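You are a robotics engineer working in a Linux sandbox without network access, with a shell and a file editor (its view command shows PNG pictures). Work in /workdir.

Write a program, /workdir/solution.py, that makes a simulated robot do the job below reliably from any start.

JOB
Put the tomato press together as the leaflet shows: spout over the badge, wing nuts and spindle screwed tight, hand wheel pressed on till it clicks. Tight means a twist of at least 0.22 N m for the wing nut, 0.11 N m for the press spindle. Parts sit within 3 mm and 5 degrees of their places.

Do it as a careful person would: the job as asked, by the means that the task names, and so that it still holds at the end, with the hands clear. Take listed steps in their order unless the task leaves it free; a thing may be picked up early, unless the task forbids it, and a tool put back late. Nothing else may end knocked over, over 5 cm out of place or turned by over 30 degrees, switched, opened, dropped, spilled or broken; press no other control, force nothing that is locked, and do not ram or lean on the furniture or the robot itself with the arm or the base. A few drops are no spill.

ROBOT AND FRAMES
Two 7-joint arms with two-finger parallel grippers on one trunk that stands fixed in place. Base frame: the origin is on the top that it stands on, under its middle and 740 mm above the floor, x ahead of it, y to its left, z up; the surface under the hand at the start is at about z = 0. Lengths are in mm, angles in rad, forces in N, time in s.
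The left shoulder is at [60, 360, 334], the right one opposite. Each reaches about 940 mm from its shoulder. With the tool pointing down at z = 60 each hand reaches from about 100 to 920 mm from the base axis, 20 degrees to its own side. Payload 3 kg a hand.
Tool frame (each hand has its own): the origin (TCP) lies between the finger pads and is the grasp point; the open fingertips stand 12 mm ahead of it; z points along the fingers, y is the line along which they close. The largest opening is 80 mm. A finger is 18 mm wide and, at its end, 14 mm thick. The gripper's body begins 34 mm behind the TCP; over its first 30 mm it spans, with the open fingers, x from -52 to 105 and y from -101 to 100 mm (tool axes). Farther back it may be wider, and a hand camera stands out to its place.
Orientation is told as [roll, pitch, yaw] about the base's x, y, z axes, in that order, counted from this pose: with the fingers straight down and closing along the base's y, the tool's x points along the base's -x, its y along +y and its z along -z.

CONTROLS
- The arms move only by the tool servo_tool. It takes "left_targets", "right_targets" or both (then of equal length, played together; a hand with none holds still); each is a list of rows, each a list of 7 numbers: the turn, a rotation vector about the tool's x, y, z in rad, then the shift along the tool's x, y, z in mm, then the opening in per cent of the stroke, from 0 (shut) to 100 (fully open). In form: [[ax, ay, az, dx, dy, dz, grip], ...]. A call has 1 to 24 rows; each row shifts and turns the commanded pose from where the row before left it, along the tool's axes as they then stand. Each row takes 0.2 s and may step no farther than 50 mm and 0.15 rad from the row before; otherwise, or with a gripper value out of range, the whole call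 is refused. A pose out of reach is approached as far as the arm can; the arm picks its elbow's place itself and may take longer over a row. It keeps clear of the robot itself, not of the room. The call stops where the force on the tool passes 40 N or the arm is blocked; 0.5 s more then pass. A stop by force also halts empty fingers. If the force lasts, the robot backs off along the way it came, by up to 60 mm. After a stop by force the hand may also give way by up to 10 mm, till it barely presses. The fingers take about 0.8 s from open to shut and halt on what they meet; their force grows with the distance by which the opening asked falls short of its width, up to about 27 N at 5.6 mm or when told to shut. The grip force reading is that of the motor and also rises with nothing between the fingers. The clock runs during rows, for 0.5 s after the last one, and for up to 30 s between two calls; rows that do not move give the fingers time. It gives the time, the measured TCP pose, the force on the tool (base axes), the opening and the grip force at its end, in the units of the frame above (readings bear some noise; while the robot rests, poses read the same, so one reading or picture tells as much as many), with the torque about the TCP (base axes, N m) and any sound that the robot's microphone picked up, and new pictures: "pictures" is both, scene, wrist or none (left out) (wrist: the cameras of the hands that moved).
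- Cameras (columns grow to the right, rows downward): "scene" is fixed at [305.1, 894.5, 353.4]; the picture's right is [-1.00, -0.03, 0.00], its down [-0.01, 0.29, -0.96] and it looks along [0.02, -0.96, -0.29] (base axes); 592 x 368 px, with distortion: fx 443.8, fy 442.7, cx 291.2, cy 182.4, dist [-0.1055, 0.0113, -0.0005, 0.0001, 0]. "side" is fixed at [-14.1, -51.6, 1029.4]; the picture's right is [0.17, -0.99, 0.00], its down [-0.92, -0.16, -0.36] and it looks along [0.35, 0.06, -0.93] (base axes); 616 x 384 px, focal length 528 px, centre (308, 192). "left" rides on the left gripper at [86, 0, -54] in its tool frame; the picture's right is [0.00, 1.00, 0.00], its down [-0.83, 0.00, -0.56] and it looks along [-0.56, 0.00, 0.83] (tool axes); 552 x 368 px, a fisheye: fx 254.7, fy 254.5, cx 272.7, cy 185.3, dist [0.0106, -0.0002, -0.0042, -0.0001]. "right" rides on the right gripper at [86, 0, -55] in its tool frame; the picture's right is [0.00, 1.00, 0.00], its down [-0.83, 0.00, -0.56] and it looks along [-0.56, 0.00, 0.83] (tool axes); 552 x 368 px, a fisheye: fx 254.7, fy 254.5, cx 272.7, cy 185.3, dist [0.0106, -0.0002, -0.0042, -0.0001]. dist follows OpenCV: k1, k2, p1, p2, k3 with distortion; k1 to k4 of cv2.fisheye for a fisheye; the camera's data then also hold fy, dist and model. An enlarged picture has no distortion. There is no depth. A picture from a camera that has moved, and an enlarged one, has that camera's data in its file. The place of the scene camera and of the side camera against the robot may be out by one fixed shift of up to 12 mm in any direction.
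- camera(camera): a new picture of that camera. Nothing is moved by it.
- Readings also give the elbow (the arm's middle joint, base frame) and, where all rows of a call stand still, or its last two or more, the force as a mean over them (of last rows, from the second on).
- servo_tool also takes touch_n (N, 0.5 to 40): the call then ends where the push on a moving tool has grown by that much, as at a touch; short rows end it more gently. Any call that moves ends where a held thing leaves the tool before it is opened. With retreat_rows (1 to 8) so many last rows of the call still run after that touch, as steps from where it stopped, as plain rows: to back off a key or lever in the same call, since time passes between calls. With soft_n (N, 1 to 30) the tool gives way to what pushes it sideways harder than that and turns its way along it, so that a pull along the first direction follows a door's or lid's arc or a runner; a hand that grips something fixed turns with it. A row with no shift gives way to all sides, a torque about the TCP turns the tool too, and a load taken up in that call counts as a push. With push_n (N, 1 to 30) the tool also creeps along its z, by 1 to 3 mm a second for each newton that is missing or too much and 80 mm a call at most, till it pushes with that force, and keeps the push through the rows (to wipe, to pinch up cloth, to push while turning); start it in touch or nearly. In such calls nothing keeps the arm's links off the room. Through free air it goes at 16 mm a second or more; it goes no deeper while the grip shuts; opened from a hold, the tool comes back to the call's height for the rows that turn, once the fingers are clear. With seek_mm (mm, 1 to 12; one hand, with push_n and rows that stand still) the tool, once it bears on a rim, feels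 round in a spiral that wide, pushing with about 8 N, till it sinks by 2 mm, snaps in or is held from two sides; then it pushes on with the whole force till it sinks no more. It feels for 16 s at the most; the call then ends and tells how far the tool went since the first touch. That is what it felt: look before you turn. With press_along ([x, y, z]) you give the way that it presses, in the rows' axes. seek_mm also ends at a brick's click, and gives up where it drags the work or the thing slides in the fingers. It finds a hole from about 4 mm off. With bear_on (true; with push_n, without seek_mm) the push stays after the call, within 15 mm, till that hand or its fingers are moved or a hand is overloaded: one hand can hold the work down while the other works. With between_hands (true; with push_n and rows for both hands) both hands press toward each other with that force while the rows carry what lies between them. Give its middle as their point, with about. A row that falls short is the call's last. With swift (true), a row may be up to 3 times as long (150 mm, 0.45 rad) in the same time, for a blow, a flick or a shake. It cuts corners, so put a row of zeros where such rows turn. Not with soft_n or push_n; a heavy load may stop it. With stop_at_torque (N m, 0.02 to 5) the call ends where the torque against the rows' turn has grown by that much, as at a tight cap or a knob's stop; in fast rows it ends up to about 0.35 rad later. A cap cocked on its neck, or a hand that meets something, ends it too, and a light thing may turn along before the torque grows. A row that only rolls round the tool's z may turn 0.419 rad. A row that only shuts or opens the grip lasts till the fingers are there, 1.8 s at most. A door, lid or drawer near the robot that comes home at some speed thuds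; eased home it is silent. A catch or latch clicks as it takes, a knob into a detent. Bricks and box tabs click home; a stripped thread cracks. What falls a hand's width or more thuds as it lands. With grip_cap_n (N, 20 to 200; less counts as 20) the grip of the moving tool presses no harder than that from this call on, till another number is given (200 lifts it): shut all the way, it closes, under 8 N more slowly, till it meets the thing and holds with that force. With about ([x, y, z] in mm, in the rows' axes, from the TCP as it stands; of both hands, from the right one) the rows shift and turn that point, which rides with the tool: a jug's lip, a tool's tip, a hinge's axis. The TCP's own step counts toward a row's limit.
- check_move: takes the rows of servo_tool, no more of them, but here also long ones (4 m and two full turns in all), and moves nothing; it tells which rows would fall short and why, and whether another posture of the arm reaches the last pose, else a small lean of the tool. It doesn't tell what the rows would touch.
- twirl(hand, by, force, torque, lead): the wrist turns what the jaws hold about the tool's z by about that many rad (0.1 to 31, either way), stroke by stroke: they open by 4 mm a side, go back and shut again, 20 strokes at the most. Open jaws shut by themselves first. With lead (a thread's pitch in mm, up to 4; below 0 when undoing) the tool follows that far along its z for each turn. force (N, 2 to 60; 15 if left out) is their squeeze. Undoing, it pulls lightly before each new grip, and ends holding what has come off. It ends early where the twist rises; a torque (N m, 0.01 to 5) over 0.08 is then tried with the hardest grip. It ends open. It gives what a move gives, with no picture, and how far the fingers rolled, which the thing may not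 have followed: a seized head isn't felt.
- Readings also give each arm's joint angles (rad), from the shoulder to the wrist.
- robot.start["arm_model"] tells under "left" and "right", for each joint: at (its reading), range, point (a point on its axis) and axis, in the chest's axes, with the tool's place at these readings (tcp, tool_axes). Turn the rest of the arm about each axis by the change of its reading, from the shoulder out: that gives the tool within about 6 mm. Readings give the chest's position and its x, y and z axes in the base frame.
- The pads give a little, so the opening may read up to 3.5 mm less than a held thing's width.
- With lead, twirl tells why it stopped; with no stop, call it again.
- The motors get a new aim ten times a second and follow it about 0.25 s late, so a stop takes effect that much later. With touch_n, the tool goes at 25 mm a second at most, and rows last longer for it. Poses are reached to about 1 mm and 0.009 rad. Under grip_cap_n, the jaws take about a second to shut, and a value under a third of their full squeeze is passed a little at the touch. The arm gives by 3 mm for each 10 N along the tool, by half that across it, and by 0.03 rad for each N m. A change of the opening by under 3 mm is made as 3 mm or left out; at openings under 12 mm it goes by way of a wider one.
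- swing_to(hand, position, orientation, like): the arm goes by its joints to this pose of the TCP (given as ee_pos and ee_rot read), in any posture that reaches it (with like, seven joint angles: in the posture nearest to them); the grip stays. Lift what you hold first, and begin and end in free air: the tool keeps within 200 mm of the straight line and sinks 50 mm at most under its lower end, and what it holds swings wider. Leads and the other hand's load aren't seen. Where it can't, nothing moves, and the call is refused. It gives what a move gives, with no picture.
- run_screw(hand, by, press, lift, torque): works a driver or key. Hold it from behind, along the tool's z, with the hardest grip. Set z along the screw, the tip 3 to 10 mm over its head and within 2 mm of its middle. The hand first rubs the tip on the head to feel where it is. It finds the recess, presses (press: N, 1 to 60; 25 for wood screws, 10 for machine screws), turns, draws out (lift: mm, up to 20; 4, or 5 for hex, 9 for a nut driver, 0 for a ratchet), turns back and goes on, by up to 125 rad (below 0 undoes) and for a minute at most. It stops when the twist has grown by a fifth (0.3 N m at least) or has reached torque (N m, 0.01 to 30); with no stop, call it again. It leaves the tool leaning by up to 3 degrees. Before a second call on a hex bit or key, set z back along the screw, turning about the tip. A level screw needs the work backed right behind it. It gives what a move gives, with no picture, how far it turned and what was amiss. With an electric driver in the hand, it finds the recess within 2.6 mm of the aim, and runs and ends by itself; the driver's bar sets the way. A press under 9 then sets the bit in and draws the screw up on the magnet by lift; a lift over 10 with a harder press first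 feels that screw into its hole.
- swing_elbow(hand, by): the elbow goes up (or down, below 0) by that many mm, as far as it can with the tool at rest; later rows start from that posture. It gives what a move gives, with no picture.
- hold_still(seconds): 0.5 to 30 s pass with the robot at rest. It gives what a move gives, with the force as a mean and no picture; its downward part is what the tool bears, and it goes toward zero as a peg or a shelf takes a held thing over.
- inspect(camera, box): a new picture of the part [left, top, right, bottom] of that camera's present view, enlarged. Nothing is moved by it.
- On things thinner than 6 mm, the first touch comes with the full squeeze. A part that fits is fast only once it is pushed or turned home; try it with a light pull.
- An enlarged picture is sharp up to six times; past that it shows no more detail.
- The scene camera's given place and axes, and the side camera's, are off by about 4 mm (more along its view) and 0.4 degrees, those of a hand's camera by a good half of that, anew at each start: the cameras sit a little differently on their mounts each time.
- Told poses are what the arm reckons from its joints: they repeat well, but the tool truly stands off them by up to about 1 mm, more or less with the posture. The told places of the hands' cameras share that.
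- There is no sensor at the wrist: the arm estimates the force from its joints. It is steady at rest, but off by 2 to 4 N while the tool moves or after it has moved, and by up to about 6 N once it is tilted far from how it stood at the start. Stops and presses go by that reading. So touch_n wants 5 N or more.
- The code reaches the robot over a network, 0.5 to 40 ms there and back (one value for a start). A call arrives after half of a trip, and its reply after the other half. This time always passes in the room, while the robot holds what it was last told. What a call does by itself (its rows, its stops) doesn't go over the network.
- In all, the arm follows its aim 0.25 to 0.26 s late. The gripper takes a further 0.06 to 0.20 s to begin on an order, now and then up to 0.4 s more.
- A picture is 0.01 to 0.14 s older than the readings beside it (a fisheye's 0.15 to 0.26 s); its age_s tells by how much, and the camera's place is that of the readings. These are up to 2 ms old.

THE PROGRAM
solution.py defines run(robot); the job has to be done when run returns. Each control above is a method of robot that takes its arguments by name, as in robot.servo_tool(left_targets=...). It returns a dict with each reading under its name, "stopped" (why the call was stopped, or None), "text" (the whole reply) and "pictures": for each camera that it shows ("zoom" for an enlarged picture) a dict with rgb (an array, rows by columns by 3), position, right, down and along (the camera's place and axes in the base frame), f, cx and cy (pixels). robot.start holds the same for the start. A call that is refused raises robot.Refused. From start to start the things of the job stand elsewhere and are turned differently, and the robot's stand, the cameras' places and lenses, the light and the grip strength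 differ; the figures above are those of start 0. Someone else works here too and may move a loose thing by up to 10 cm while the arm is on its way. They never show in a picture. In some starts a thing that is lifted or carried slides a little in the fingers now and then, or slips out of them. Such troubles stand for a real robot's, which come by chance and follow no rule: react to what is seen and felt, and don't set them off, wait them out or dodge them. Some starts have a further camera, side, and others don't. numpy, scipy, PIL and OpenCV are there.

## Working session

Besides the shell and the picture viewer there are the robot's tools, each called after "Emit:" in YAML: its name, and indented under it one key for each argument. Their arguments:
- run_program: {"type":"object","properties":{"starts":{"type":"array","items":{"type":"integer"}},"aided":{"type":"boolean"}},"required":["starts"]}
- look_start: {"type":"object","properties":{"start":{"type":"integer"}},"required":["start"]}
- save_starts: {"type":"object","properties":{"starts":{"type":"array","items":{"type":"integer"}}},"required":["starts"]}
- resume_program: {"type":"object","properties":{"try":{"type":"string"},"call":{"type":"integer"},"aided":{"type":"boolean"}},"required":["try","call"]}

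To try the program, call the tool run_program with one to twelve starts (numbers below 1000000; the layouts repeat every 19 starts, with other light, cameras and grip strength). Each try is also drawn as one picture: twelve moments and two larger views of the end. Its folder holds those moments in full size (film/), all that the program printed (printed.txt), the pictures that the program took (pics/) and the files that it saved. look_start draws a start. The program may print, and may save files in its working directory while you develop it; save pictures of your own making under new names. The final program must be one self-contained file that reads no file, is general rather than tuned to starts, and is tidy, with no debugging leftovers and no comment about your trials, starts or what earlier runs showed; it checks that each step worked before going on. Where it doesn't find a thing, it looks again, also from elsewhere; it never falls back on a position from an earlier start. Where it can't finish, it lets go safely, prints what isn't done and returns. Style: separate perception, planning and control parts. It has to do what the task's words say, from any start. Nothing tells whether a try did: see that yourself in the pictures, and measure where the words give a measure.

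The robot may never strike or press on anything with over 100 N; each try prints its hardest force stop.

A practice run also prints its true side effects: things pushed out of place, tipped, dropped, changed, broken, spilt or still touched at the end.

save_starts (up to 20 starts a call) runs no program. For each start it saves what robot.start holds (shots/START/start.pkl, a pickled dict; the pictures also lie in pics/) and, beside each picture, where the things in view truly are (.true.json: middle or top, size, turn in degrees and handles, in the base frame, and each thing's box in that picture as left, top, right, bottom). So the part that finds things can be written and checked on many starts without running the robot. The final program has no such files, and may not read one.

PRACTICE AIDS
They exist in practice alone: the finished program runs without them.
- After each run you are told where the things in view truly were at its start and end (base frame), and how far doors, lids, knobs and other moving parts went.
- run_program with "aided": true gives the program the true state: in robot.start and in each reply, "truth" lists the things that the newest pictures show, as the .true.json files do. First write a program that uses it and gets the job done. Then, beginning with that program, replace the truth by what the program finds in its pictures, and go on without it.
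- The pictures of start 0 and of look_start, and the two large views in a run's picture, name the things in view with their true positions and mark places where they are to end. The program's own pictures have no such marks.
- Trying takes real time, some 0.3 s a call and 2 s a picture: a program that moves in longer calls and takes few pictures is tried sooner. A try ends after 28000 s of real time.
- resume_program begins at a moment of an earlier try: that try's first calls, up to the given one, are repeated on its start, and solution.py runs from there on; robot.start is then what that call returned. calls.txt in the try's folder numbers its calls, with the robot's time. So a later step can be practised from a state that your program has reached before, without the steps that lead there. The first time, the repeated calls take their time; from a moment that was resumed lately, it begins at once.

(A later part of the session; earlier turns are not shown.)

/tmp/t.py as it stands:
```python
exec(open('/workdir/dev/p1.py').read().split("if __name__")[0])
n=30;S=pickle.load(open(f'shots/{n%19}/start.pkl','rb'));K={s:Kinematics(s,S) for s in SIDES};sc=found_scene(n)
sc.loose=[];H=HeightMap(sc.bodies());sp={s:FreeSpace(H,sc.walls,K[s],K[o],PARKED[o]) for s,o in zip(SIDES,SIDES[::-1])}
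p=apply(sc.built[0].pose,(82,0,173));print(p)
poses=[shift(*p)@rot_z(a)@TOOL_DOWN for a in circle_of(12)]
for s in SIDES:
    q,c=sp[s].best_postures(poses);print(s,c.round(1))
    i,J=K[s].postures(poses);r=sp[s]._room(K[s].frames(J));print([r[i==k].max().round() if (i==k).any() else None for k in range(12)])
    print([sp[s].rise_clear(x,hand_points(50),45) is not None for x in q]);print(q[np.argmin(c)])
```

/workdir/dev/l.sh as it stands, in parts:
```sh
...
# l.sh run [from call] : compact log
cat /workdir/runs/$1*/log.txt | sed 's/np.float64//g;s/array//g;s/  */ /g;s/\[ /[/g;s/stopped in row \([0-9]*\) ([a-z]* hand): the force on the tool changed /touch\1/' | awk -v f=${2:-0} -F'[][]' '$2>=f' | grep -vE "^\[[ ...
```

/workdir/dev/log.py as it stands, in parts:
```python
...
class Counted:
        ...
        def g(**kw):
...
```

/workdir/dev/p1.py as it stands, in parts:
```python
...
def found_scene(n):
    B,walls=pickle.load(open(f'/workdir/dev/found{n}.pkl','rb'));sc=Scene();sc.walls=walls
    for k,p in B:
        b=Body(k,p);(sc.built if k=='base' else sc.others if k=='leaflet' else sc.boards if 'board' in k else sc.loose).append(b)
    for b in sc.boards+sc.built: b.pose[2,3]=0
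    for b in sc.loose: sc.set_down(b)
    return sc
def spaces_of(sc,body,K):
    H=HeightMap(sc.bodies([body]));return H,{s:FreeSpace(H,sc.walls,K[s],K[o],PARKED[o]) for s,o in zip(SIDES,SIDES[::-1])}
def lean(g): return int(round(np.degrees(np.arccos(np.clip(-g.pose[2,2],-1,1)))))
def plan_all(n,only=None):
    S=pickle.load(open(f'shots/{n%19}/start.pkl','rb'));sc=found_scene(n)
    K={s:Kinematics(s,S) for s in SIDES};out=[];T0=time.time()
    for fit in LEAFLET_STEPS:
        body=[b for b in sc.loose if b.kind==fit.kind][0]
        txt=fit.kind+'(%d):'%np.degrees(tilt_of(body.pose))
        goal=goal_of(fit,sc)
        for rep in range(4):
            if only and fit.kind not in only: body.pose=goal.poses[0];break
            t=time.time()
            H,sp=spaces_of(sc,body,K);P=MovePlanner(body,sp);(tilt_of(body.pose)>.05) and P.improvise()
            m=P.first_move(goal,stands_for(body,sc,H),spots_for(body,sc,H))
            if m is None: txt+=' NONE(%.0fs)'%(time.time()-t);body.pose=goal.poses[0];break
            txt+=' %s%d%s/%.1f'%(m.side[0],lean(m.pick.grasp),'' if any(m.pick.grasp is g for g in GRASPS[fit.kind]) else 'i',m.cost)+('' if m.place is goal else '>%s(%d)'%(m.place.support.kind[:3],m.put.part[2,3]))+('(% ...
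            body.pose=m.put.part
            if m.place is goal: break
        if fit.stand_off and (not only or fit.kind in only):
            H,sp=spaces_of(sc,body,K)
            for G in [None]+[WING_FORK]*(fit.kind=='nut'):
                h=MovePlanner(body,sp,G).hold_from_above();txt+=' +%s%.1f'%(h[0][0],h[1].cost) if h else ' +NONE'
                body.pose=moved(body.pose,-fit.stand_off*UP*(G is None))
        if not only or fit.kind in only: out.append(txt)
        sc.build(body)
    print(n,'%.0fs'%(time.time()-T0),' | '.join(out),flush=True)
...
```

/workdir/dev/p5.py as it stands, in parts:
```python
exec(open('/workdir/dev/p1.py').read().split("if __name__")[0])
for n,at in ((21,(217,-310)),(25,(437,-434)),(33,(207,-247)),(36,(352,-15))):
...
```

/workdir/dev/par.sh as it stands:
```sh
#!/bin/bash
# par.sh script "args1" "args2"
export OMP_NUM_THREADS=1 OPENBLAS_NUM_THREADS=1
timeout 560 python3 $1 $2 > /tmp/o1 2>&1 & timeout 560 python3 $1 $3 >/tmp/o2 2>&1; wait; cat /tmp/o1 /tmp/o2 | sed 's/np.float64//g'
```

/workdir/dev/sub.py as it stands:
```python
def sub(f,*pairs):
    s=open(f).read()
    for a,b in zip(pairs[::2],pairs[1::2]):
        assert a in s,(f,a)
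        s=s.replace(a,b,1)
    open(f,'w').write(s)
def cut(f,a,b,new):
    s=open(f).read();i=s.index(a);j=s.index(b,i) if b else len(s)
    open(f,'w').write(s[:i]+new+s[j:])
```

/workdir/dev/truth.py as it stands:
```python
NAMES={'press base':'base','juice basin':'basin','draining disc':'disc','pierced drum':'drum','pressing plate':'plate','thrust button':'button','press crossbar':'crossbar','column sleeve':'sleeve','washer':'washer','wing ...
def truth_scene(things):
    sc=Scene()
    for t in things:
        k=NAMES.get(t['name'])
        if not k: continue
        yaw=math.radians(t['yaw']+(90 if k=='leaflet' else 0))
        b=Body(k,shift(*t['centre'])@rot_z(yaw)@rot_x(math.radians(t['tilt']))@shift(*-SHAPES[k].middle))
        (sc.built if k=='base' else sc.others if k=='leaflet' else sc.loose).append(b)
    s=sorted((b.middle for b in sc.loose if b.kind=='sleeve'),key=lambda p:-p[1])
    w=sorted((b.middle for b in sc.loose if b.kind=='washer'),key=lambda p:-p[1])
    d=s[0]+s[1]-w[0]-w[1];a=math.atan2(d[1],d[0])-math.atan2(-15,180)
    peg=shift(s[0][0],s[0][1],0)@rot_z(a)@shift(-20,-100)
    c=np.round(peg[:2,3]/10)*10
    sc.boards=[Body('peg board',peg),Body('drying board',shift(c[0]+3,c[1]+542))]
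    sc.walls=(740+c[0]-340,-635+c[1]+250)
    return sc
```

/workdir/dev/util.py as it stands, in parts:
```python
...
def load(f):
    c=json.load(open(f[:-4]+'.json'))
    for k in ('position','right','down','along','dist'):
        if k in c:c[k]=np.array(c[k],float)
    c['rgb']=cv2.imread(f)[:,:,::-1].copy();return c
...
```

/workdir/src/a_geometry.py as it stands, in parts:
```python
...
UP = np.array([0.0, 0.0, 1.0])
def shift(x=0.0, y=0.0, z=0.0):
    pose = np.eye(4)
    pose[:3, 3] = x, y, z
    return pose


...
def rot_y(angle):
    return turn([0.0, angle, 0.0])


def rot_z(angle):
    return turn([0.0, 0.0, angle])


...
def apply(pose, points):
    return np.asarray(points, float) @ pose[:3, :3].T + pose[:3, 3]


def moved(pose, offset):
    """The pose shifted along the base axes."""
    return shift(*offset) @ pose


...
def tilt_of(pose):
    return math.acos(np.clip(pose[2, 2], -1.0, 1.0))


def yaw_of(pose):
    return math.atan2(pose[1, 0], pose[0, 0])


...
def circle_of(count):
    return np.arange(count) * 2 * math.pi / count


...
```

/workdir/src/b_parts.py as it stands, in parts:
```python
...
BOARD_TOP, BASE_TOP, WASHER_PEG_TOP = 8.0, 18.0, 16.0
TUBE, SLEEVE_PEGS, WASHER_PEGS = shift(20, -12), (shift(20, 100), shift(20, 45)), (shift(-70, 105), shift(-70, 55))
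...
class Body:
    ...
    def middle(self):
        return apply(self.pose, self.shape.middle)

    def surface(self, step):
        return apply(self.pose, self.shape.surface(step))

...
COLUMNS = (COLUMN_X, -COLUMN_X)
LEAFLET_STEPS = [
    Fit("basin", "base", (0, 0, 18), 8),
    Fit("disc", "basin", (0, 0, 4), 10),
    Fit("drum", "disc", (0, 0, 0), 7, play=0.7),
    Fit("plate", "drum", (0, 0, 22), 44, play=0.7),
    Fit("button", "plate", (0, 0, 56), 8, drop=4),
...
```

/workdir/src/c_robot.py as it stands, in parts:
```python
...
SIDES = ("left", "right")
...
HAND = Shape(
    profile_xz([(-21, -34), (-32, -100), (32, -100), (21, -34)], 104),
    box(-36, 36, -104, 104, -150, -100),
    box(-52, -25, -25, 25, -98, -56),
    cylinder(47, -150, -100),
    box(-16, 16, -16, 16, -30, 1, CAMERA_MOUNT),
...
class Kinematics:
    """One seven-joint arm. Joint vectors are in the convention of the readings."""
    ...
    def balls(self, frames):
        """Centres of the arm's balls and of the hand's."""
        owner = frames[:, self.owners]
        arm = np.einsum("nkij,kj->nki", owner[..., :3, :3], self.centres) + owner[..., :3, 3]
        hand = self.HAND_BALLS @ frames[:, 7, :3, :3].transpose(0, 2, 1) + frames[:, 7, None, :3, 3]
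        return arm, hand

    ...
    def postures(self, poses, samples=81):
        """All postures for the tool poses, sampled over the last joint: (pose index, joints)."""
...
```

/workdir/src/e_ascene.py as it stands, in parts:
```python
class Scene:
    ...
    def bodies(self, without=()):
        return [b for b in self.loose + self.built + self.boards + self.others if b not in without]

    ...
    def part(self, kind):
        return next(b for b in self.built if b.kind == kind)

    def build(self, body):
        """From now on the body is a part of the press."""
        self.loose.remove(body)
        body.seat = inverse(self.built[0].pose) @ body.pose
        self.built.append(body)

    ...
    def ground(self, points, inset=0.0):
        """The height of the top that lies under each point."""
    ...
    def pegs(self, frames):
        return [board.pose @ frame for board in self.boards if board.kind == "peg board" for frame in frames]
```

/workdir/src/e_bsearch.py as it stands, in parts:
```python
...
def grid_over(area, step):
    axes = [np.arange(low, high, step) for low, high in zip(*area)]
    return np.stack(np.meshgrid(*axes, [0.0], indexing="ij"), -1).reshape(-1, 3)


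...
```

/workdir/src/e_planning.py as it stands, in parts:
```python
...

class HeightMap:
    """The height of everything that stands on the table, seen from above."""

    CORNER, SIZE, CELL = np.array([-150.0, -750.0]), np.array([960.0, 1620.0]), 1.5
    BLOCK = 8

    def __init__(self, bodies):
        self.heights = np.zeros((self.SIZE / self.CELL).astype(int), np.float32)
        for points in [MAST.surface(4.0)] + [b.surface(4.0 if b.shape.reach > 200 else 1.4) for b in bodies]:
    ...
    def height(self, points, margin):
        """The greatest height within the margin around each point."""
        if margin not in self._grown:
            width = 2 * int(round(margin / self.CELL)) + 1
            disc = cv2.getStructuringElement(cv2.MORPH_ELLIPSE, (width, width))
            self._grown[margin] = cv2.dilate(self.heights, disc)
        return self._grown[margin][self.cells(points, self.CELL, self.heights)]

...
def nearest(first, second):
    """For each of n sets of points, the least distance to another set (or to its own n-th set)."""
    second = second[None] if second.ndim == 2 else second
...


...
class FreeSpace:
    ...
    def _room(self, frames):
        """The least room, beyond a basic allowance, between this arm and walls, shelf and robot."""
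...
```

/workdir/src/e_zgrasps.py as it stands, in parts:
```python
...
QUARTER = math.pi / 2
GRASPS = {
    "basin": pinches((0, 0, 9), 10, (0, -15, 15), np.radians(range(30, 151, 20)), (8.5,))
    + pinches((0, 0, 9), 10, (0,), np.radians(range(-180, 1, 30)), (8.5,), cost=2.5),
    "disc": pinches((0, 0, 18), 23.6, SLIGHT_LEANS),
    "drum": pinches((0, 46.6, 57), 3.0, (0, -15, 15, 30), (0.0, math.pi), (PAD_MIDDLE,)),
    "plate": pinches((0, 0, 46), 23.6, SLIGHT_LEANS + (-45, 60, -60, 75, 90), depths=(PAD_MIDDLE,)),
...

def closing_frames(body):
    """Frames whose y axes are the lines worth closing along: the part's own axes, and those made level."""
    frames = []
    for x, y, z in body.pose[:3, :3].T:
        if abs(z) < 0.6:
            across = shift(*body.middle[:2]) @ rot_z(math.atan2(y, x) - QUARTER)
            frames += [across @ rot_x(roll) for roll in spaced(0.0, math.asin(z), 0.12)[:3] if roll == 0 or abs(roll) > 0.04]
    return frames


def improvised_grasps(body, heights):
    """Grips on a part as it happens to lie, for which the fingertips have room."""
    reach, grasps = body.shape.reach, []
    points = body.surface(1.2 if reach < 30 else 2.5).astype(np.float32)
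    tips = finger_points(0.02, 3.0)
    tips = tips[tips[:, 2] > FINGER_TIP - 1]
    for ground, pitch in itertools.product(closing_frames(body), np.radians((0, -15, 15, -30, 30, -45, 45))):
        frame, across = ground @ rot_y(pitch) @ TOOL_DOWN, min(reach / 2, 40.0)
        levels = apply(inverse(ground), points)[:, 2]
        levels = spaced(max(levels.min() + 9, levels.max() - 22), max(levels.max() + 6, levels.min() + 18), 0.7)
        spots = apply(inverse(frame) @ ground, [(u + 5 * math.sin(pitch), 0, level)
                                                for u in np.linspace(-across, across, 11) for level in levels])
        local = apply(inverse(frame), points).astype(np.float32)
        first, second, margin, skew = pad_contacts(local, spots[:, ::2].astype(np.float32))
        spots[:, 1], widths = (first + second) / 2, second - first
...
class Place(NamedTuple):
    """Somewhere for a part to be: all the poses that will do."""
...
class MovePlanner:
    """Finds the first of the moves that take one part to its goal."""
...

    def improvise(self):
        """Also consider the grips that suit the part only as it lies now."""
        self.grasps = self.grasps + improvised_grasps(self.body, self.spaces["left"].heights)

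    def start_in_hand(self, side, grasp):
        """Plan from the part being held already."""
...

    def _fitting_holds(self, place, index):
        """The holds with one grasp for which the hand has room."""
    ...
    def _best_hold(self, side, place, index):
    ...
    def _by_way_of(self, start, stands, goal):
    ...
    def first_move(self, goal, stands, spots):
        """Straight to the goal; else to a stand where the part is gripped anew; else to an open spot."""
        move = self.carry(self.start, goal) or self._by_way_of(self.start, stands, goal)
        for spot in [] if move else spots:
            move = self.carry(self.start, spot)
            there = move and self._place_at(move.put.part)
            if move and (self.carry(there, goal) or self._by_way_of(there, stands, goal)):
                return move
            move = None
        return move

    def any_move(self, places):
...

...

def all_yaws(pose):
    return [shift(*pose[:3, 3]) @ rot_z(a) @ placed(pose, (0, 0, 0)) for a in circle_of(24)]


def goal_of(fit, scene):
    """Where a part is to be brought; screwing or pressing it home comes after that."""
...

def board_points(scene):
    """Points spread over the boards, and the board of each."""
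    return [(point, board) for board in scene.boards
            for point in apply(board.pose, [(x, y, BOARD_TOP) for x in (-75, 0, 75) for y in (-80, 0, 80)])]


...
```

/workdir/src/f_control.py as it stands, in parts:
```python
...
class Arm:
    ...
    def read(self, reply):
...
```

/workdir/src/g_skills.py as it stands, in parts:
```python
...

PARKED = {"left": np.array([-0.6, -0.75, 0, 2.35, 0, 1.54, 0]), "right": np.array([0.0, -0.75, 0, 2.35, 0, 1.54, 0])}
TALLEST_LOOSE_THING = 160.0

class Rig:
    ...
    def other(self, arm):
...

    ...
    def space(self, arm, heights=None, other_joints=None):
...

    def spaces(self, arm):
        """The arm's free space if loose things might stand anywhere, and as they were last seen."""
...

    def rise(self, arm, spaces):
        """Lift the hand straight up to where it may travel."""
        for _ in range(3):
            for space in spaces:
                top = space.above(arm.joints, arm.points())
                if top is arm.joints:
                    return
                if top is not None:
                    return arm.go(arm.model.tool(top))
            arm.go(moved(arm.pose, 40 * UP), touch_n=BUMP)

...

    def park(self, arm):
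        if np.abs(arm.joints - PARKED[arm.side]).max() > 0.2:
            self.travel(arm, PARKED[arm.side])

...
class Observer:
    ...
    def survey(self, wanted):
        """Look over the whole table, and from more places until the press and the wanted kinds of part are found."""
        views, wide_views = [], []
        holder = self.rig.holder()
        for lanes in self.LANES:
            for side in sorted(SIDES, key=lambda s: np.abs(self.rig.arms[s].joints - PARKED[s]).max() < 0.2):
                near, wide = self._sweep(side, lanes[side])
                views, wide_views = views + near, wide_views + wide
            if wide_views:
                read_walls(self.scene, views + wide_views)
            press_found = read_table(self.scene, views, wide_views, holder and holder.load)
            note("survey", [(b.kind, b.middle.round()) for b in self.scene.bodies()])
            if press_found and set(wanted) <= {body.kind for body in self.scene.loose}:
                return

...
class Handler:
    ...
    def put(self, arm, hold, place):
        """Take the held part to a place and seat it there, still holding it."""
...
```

View /workdir/v/a.jpg

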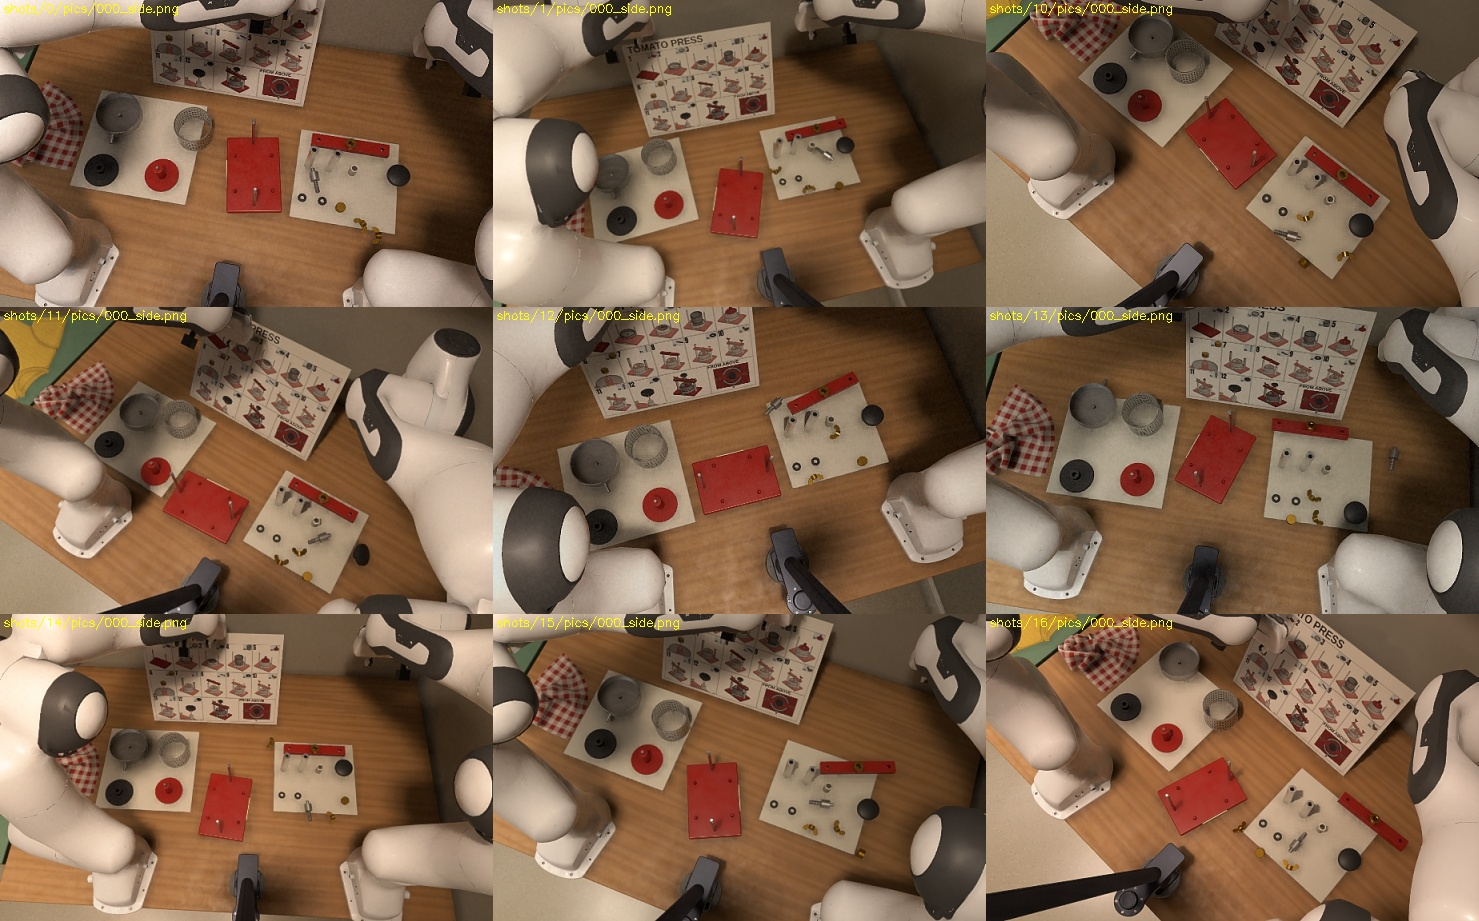

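```bash
cd /workdir && cat > /tmp/e.py <<'EOF'
exec(open('dev/sub.py').read())
f='src/e_zgrasps.py'
cut(f,'def board_points',None,'''def ground_points(scene, near):
    """Points on the boards and on the table between them, the nearest ones first."""
    across = [board.pose[1, 3] for board in scene.boards] or [0.0]
    points = grid_over([(170, min(across) - 90), (530, max(across) + 90)], 45.0)
    points = points[np.argsort(np.linalg.norm(points - near, axis=1))]
    return points + scene.ground(points + BOARD_TOP * UP)[:, None] * UP


def has_room(shape, pose, scene, heights, margin):
    """Whether a part at this pose has level, empty ground under and around it."""
    points = apply(pose, shape.surface(9.0))
    level = points[:, 2].min()
    return heights.height(points, margin).max() < level + 2 and \\
        scene.ground(points * (1, 1, 0) + BOARD_TOP * UP, 8.0).min() > level - 3


def spread_out(places, apart):
    """Those of the (point, anything) pairs that are not close to an earlier one."""
    kept = []
    for point, value in places:
        if all(np.linalg.norm(point - other) > apart for other in kept):
            kept.append(point)
            yield point, value


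def stands_for(body, scene, heights):
    """Where a part may be stood upright, to be gripped anew from above."""
    if body.kind in ("spindle", "sleeve"):
        tubes = [board for board in scene.boards if (body.kind, board.kind) == ("spindle", "peg board")]
        return [Place(all_yaws(shift(*apply(board.pose @ TUBE, (0, 0, 10)))), 32.0, support=board) for board in tubes]
    options = ((point, [pose for pose in all_yaws(shift(*point)) if has_room(body.shape, pose, scene, heights, 14.0)])
               for point in ground_points(scene, body.middle))
    stands = []
    for point, poses in spread_out((option for option in options if option[1]), 80.0):
        groups = [[pose] for pose in poses[::2]] if body.kind == "basin" else [poses]
        stands += [Place(group, cost=3.0 + np.linalg.norm(point - body.middle) / 300) for group in groups]
    return stands


def spots_for(body, scene, heights):
    """Where a part may be laid down as it lies now, but with room around it."""
    def poses_at(point):
        for yaw in circle_of(4):
            pose = rot_z(yaw - yaw_of(body.pose @ rot_y(-QUARTER))) @ body.pose
            pose = moved(pose, point - apply(pose, body.shape.middle))
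            pose = moved(pose, (point[2] - apply(pose, body.shape.surface(3.0))[:, 2].min()) * UP)
            if has_room(body.shape, pose, scene, heights, 27.0):
                yield pose

    options = ((point, list(poses_at(point))) for point in ground_points(scene, (360, 0.7 * body.middle[1], 0)))
    spread = spread_out((option for option in options if option[1]), 80.0)
    return [Place([pose], drop=6.0) for _, poses in itertools.islice(spread, 7) for pose in poses]
''')
sub(f,'''def closing_frames(body):
    """Frames whose y axes are the lines worth closing along: the part's own axes, and those made level."""
    frames = []
    for x, y, z in body.pose[:3, :3].T:
        if abs(z) < 0.6:
            across = shift(*body.middle[:2]) @ rot_z(math.atan2(y, x) - QUARTER)
''','''def closing_frames(body, swerves):
    """Frames whose y axes are the lines worth closing along: the part's own axes, and those made level."""
    frames = []
    for (x, y, z), swerve in itertools.product(body.pose[:3, :3].T, swerves):
        if abs(z) < 0.6:
            across = shift(*body.middle[:2]) @ rot_z(math.atan2(y, x) - QUARTER + swerve)
''','''def improvised_grasps(body, heights):''','''def improvised_grasps(body, heights, swerves, pitches):''',
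'''closing_frames(body), np.radians((0, -15, 15, -30, 30, -45, 45))):''','''closing_frames(body, swerves), np.radians(pitches)):''',
'''    def improvise(self):
        """Also consider the grips that suit the part only as it lies now."""
        self.grasps = self.grasps + improvised_grasps(self.body, self.spaces["left"].heights)
''','''    def improvise(self, thorough=False):
        """Also consider the grips that suit the part only as it lies now."""
        options = ((0.0, -0.27, 0.27), range(-56, 57, 8)) if thorough else ((0.0,), range(-45, 46, 15))
        self.grasps = self.grasps + improvised_grasps(self.body, self.spaces["left"].heights, *options)
''','''def all_yaws(pose):''','''def plan_move(body, goal, scene, spaces, holder=None):
    """The next move for a part, or None. holder: the side and the grasp, if it is held already."""
    planner, heights = MovePlanner(body, spaces), spaces["left"].heights
    stands = functools.lru_cache(None)(lambda: stands_for(body, scene, heights))
    spots = functools.lru_cache(None)(lambda: spots_for(body, scene, heights))
    if holder:
        planner.start_in_hand(*holder)
    elif tilt_of(body.pose) > 0.05:
        planner.improvise()
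    move = planner.first_move(goal, stands, spots)
    if not move and not holder:
        planner.improvise(thorough=True)
        move = planner.first_move(goal, stands, spots)
    return move or planner.any_move(spots() if holder else [])


def all_yaws(pose):''','''self._by_way_of(self.start, stands, goal)
        for spot in [] if move else spots:''','''self._by_way_of(self.start, stands(), goal)
        for spot in [] if move else spots():''','''self._by_way_of(there, stands, goal)''','''self._by_way_of(there, stands(), goal)''')
sub('src/g_skills.py','''PARKED = {"left": np.array([-0.6, -0.75, 0, 2.35, 0, 1.54, 0]), "right": np.array([0.0, -0.75, 0, 2.35, 0, 1.54, 0])}
''','')
sub('src/e_planning.py','''class HeightMap:''','''# Postures in which an arm waits: the usual one, and another for when the press stands close to its shoulder.
PARKINGS = {"left": np.array([[-0.6, -0.75, 0, 2.35, 0, 1.54, 0], [-1.5, -0.45, 0, 2.35, 0, 1.9, 0]]),
            "right": np.array([[0.0, -0.75, 0, 2.35, 0, 1.54, 0], [-0.4, -0.75, 0, 2.35, 0, 1.54, 0]])}


def parking_for(arm, scene):
    """The waiting posture that leaves the other hand room to turn above the press's columns."""
    options = PARKINGS[arm.side]
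    if not scene.built:
        return options[0]
    above = apply(scene.built[0].pose, [(x, 0, z) for x in COLUMNS for z in (250, 330, 400)])
    room = nearest(arm.balls(arm.frames(options))[0], above)
    return options[np.argmax(np.minimum(room, 190.0))]


class HeightMap:''')
s=open('src/g_skills.py').read().replace('PARKED[arm.side]','parking_for(arm.model, self.scene)')
open('src/g_skills.py','w').write(s)
sub('src/g_skills.py','''    def park(self, arm):
        if np.abs(arm.joints - parking_for(arm.model, self.scene)).max() > 0.2:
''','''    def is_parked(self, arm):
        return np.abs(arm.joints - parking_for(arm.model, self.scene)).max() < 0.2

    def park(self, arm):
        if not self.is_parked(arm):
''','''np.abs(self.rig.arms[s].joints - PARKED[s]).max() < 0.2''','''self.rig.is_parked(self.rig.arms[s])''',
'''    def rise(self, arm, spaces):''','''    def working_spaces(self, body):
        """Each arm's free space for handling this part, with the other arm parked."""
        heights = self.heights([body])
        return {side: self.space(arm, heights, parking_for(self.other(arm).model, self.scene))
                for side, arm in self.arms.items()}

    def rise(self, arm, spaces):''')
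sub('dev/p1.py','PARKED[o]','parking_for(K[o],sc)',';P=MovePlanner(body,sp);(tilt_of(body.pose)>.05) and P.improvise()','','P.first_move(goal,stands_for(body,sc,H),spots_for(body,sc,H))','plan_move(body,goal,sc,sp)',"'>%s(%d)'%(m.place.support.kind[:3],m.put.part[2,3])","'>(%d,%d,%d)'%tuple(m.put.part[:3,3])")
EOF
python3 /tmp/e.py; dev/par.sh dev/p1.py "21 23 25 26 28" "30 32 33 35 36"
```

```text
21 12s basin(0): l0/0.6 | disc(0): r15/6.3>(260,335,8) r0/2.3 | drum(9): l0/0.2 | plate(0): r0/1.3 | button(0): l0/1.6 | sleeve(0): l0/1.4 | sleeve(0): l0/2.3 | crossbar(0): r0/0.7 | washer(0): l0/1.6 | washer(0): l0/2.2 | nut(91): l77i/5.6 +r1.1 +l0.8 | nut(92): r77i/7.7 +l2.0 +l2.6 | spindle(89): r75/2.2>(359,-261,10) l0/1.2 +l0.3 | wheel(42): r0/1.7 +l0.3
23 11s basin(0): l0/1.4 | disc(0): l30/5.5>(350,384,8) l0/2.4 | drum(0): l0/0.5 | plate(0): r0/1.0 | button(90): l62/4.2 | sleeve(0): l0/1.4 | sleeve(0): r0/1.4 | crossbar(0): r0/0.2 | washer(0): l0/1.5 | washer(0): l15/2.2 | nut(85): l85i/2.9 +r1.1 +l0.8 | nut(86): l87i/2.5 +r0.5 +l2.9 | spindle(89): r44i/2.1>(360,-212,10) l0/1.1 +l0.3 | wheel(0): l0/1.8 +l0.3
25 11s basin(0): l0/1.0 | disc(0): r0/1.9 | drum(0): l0/0.1 | plate(0): r0/0.9 | button(0): l15/2.6 | sleeve(0): l0/1.6 | sleeve(0): r0/2.6 | crossbar(0): r0/0.8 | washer(0): l15/2.5 | washer(0): l0/2.0 | nut(82): r38i/3.1 +l1.4 +l2.6 | nut(87): r90i/5.0>(294,-300,15) l87i/2.9 +r0.8 +l1.1 | spindle(91): l62/4.5>(360,-312,10) l0/1.9 +r0.4 | wheel(22): r0/0.8 +r0.4
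26 8s basin(0): l0/0.9 | disc(0): l0/2.8 | drum(0): l0/0.1 | plate(0): r0/1.1 | button(0): l0/1.8 | sleeve(0): l0/1.4 | sleeve(0): r0/1.4 | crossbar(0): r0/0.4 | washer(0): l15/2.1 | washer(0): l0/2.8 | nut(85): r86i/1.7 +l0.9 +r1.0 | nut(87): l42i/2.9 +l2.4 +r1.0 | spindle(86): r40/2.1>(359,-212,10) l0/1.2 +r0.2 | wheel(0): l0/2.1 +r0.3
28 9s basin(0): l0/0.7 | disc(0): r0/1.5 | drum(0): l0/0.1 | plate(0): r0/0.6 | button(0): l15/2.4 | sleeve(0): l0/1.6 | sleeve(0): r50/1.5 | crossbar(0): r0/0.6 | washer(0): l0/1.8 | washer(0): l0/1.7 | nut(88): l88i/3.3 +r3.1 +l0.2 | nut(91): l77i/4.1 +r2.6 +l0.5 | spindle(90): r75/1.9>(360,-311,10) l0/1.5 +l0.2 | wheel(40): r4i/2.5 +r0.2
30 10s basin(0): l0/6.4>(350,120,0) r0/0.9 | disc(0): l45/5.7>(305,435,8) l0/4.2 | drum(0): r0/1.2 | plate(0): r15/1.2 | button(0): l15/2.5 | sleeve(0): r0/1.5 | sleeve(0): r0/1.9 | crossbar(0): r0/0.5 | washer(0): r15/2.3 | washer(0): l0/1.9 | nut(90): l90i/5.8 +NONE +r5.2 | nut(91): l91i/6.1 +r0.4 +l2.3 | spindle(89): r62/3.8>(310,-161,10) r0/2.1 +r0.3 | wheel(41): r0/2.4 +r0.3
32 15s basin(0): l0/1.4 | disc(0): l45/6.3>(305,335,8) r0/1.6 | drum(0): l0/0.4 | plate(0): r0/0.7 | button(0): l0/0.8 | sleeve(0): l0/2.3 | sleeve(0): l0/1.3 | crossbar(26): l71i/7.1 | washer(0): l0/2.3 | washer(0): l0/1.4 | nut(95): l90i/4.1>(339,-159,17) l96i/6.0 +r0.9 +l1.4 | nut(95): l95i/6.4 +r2.0 +l0.6 | spindle(86): r75/2.8>(309,-261,10) l0/1.1 +l0.2 | wheel(0): r45/5.5>(215,-339,8) l0/2.3 +l0.2
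33 13s basin(0): l0/2.1 | disc(0): l30/5.6>(350,385,8) l0/3.1 | drum(0): r0/0.9 | plate(0): r0/1.0 | button(0): l15/2.0 | sleeve(0): l0/1.6 | sleeve(0): r50/1.8 | crossbar(0): r0/0.2 | washer(0): l0/1.7 | washer(0): r0/2.2 | nut(121): r152i/3.4>(431,-109,20) r92i/2.8 +l2.9 +r0.3 | nut(84): l55i/6.8 +r4.4 +r1.6 | spindle(90): r40/1.5>(358,-212,10) l0/1.7 +r0.6 | wheel(0): l0/2.2 +r0.6
35 12s basin(0): l0/1.2 | disc(0): r45/5.4 | drum(0): r0/0.8 | plate(0): r0/1.0 | button(27): r0/2.0 | sleeve(0): l0/1.6 | sleeve(0): r50/1.9 | crossbar(20): r10i/3.5 | washer(0): l0/1.6 | washer(0): r0/2.1 | nut(130): l130i/3.2>(447,-19,15) r100i/3.2 +l2.6 +r0.2 | nut(86): l71i/2.5 +r2.5 +l3.2 | spindle(88): l40/3.3>(360,-211,9) l0/1.7 +r0.5 | wheel(0): l0/2.4 +r0.5
36 10s basin(0): l0/1.2 | disc(0): l45/3.1 | drum(0): l0/0.3 | plate(0): r0/1.5 | button(0): l0/1.5 | sleeve(0): r0/1.6 | sleeve(0): r0/1.2 | crossbar(0): r0/2.3 | washer(0): l15/2.2 | washer(0): l0/1.3 | nut(93): l94i/3.3 +r2.2 +r2.0 | nut(84): NONE(2s) +r3.1 +l0.3 | spindle(90): l91i/2.2>(305,-182,20) l75/2.9>(352,-164,10) l0/1.1 +r0.3 | wheel(0): l0/1.4 +r0.3
```

```bash
cd /workdir && sed -i 's/PARKED\[o\]/parking_for(K[o],sc)/' /tmp/t.py && cat >> /tmp/t.py <<'EOF'
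print(parking_for(K['left'],sc))
i,J=K['right'].postures(poses[1:2]);fr=K['right'].frames(J);b,h=K['right'].balls(fr);o=sp['right'].other
k=np.argmax(sp['right']._room(fr));d=np.linalg.norm(h[k][:,None]-o,axis=-1);print(np.unravel_index(d.argmin(),d.shape),d.min());d=np.linalg.norm(b[k][:,None]-o,axis=-1);print(np.unravel_index(d.argmin(),d.shape),d.min(),o[:4])
n=36;S=pickle.load(open(f'shots/{n%19}/start.pkl','rb'));K={s:Kinematics(s,S) for s in SIDES};sc=found_scene(n)
nut=min(sc.loose,key=lambda b:np.linalg.norm(b.middle[:2]-(352,-15)))
for fit in LEAFLET_STEPS[:11]:
    H,sp=spaces_of(sc,nut,K);P=MovePlanner(nut,sp);P.improvise(True)
    f=[(i,g) for i,g in enumerate(P.grasps) if P._fitting_holds(P.start,i)]
    print(fit.kind,len(P.grasps),len(f),sum(any(P._best_hold(s,P.start,i) for s in SIDES) for i,g in f),min([g.cost for i,g in f],default=None))
    body=[b for b in sc.loose if b.kind==fit.kind][0];body.pose=goal_of(fit,sc).poses[0];sc.build(body)
EOF
python3 /tmp/t.py | sed 's/np.float64//g'
```

```text
[192.763 197.738 173.   ]
left [inf inf inf inf inf inf inf inf inf inf inf inf]
[None, None, None, None, None, None, None, None, None, None, None, None]
[False, False, False, False, False, False, False, False, False, False, False, False]
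[0. 0. 0. 0. 0. 0. 0.]
right [1.5 inf 0.7 0.2 0.2 0.2 1.5 inf 0.7 0.4 1.6 0.8]
[(7.0), (-1.0), (18.0), (36.0), (36.0), (36.0), (7.0), (-1.0), (18.0), (23.0), (15.0), (30.0)]
[False, False, True, True, True, True, False, False, True, False, False, True]
[ 0.707  0.362  0.643  2.119 -0.316  0.754 -1.065]
[-1.5  -0.45  0.    2.35  0.    1.9   0.  ]
(np.int64(7), np.int64(0)) 110.56640156574468
(np.int64(16), np.int64(0)) 171.9860053692915 [[124.737 355.302 334.2  ]
 [ -4.937 364.498 334.2  ]
 [ 57.439 325.19  406.236]
 [ 54.977 290.48  478.272]]
basin 154 0 0 None
disc 154 0 0 None
drum 154 0 0 None
plate 154 0 0 None
button 154 0 0 None
sleeve 154 0 0 None
sleeve 154 0 0 None
crossbar 154 0 0 None
washer 152 0 0 None
washer 152 0 0 None
nut 152 0 0 None
```

```bash
cd /workdir && sed -i 's/\[-1.5, -0.45, 0, 2.35, 0, 1.9, 0\]/[-1.9, -0.35, 0, 2.35, 0, 2.0, 0]/' src/e_planning.py && cat > /tmp/t2.py <<'EOF'
exec(open('/workdir/dev/p1.py').read().split("if __name__")[0])
n=36;S=pickle.load(open(f'shots/{n%19}/start.pkl','rb'));K={s:Kinematics(s,S) for s in SIDES};sc=found_scene(n)
nut=min(sc.loose,key=lambda b:np.linalg.norm(b.middle[:2]-(352,-15)))
print([(b.kind,b.middle.round()) for b in sc.bodies()],[p[:2,3].round() for p in sc.pegs(SLEEVE_PEGS+WASHER_PEGS+(TUBE,))])
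for k,fit in enumerate(LEAFLET_STEPS[:11]):
    if k in (0,5,7,10):
      H,sp=spaces_of(sc,nut,K);P=MovePlanner(nut,sp);P.improvise(True);out=[]
      for g in P.grasps[len(GRASPS['nut']):]:
        T=nut.pose@g.pose;pts=apply(T,HAND.surface(5.0))
        m=max([m for m in (0.,1.5,3.,4.5,5.5) if (pts[:,2]>H.height(pts,m)+min(m,2.5)).all()],default=-1)
        bad=pts[:,2]<=H.height(pts,5.5)+2.5
        out.append((-m,bad.sum(),g.cost,T[:3,2].round(2),T[:3,0].round(2),g.width,HAND.surface(5.0)[bad].mean(0).round() if bad.any() else None))
      out.sort(key=lambda o:o[:2]);print(fit.kind)
      for o in out[:4]: print('  ',*o)
    body=[b for b in sc.loose if b.kind==fit.kind][0];body.pose=goal_of(fit,sc).poses[0];sc.build(body)
EOF
python3 /tmp/t2.py | sed 's/np.float64//g;s/array//g'; python3 dev/p1.py 30 nut
```

```text
[('crossbar', ([ 423., -161.,   20.])), ('basin', ([454., 459.,  21.])), ('drum', ([416., 304.,  41.])), ('plate', ([270., 309.,  40.])), ('disc', ([257., 464.,  19.])), ('wheel', ([ 309., -247.,   21.])), ('sleeve', ([ 359., -107.,   63.])), ('sleeve', ([366., -53.,  63.])), ('washer', ([277., -37.,  18.])), ('washer', ([271., -87.,  18.])), ('spindle', ([ 370., -147.,   20.])), ('button', ([ 251., -245.,   15.])), ('nut', ([ 293., -163.,   16.])), ('nut', ([352., -16.,   9.])), ('base', ([328., 111.,  78.])), ('drying board', ([344., 383.,   4.])), ('peg board', ([ 334., -150.,   21.])), ('leaflet', ([610., 125., 135.]))] [([366., -53.]), ([ 359., -108.]), ([277., -37.]), ([271., -87.]), ([ 352., -164.])]
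basin
   1 86 3.766985234323136 [-0.02 -0.41 -0.91] [ 0.04  0.91 -0.41] 41.214043 [ 14. -28. -78.]
   1 104 4.31749979334344 [-0.02 -0.41 -0.91] [ 0.04  0.91 -0.41] 41.210457 [  0. -22. -80.]
   1 117 4.8353733345681675 [-0.04 -0.83 -0.56] [-0.02 -0.56  0.83] 41.19973 [-31.   9. -61.]
   1 128 4.69319104783451 [-0.04 -0.83 -0.56] [-0.02 -0.56  0.83] 41.214043 [-30.   9. -57.]
sleeve
   1 174 4.7050132508963305 [ 0. -0. -1.] [-0.31 -0.95 -0.  ] 40.952065 [  1.   3. -82.]
   1 180 4.31749979334344 [-0.02 -0.41 -0.91] [-0.04 -0.91  0.41] 41.210457 [  5.  17. -77.]
   1 196 4.066980838240239 [-0.01 -0.28 -0.96] [-0.04 -0.96  0.28] 41.210457 [ 23.  14. -75.]
   1 206 4.498919014930726 [ 0. -0. -1.] [-0.31 -0.95 -0.  ] 40.952065 [ -3.  11. -84.]
crossbar
   -4.5 1 3.9714171420410103 [ 0.01  0.28 -0.96] [0.04 0.96 0.28] 41.203316 [ 72. -16. -62.]
   -3.0 11 4.321579529870076 [ 0.02  0.41 -0.91] [0.04 0.91 0.41] 41.214043 [ 61. -10. -64.]
   -0.0 8 3.9714171420410103 [ 0.01  0.28 -0.96] [-0.04 -0.96 -0.28] 41.203316 [-51.  23. -61.]
   1 22 4.314925590369527 [ 0.01  0.28 -0.96] [0.04 0.96 0.28] 41.214043 [ 97.  -6. -47.]
nut
   1 56 1.7450195247923728 [ 0.03  0.74 -0.67] [0.03 0.67 0.74] 41.214043 [ 18.   3. -53.]
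   1 62 3.9714171420410103 [ 0.01  0.28 -0.96] [-0.04 -0.96 -0.28] 41.203316 [-49.  19. -72.]
   1 63 1.5609045990954944 [ 0.03  0.74 -0.67] [0.03 0.67 0.74] 41.214043 [ 25.   1. -55.]
   1 83 2.7053159139373615 [ 0.03  0.64 -0.77] [0.03 0.77 0.64] 41.214043 [ 65.  -7. -57.]
30 2s nut(90): l90i/5.8 +r0.7 +r3.9 | nut(91): l91i/6.1 +r0.4 +l2.3
```

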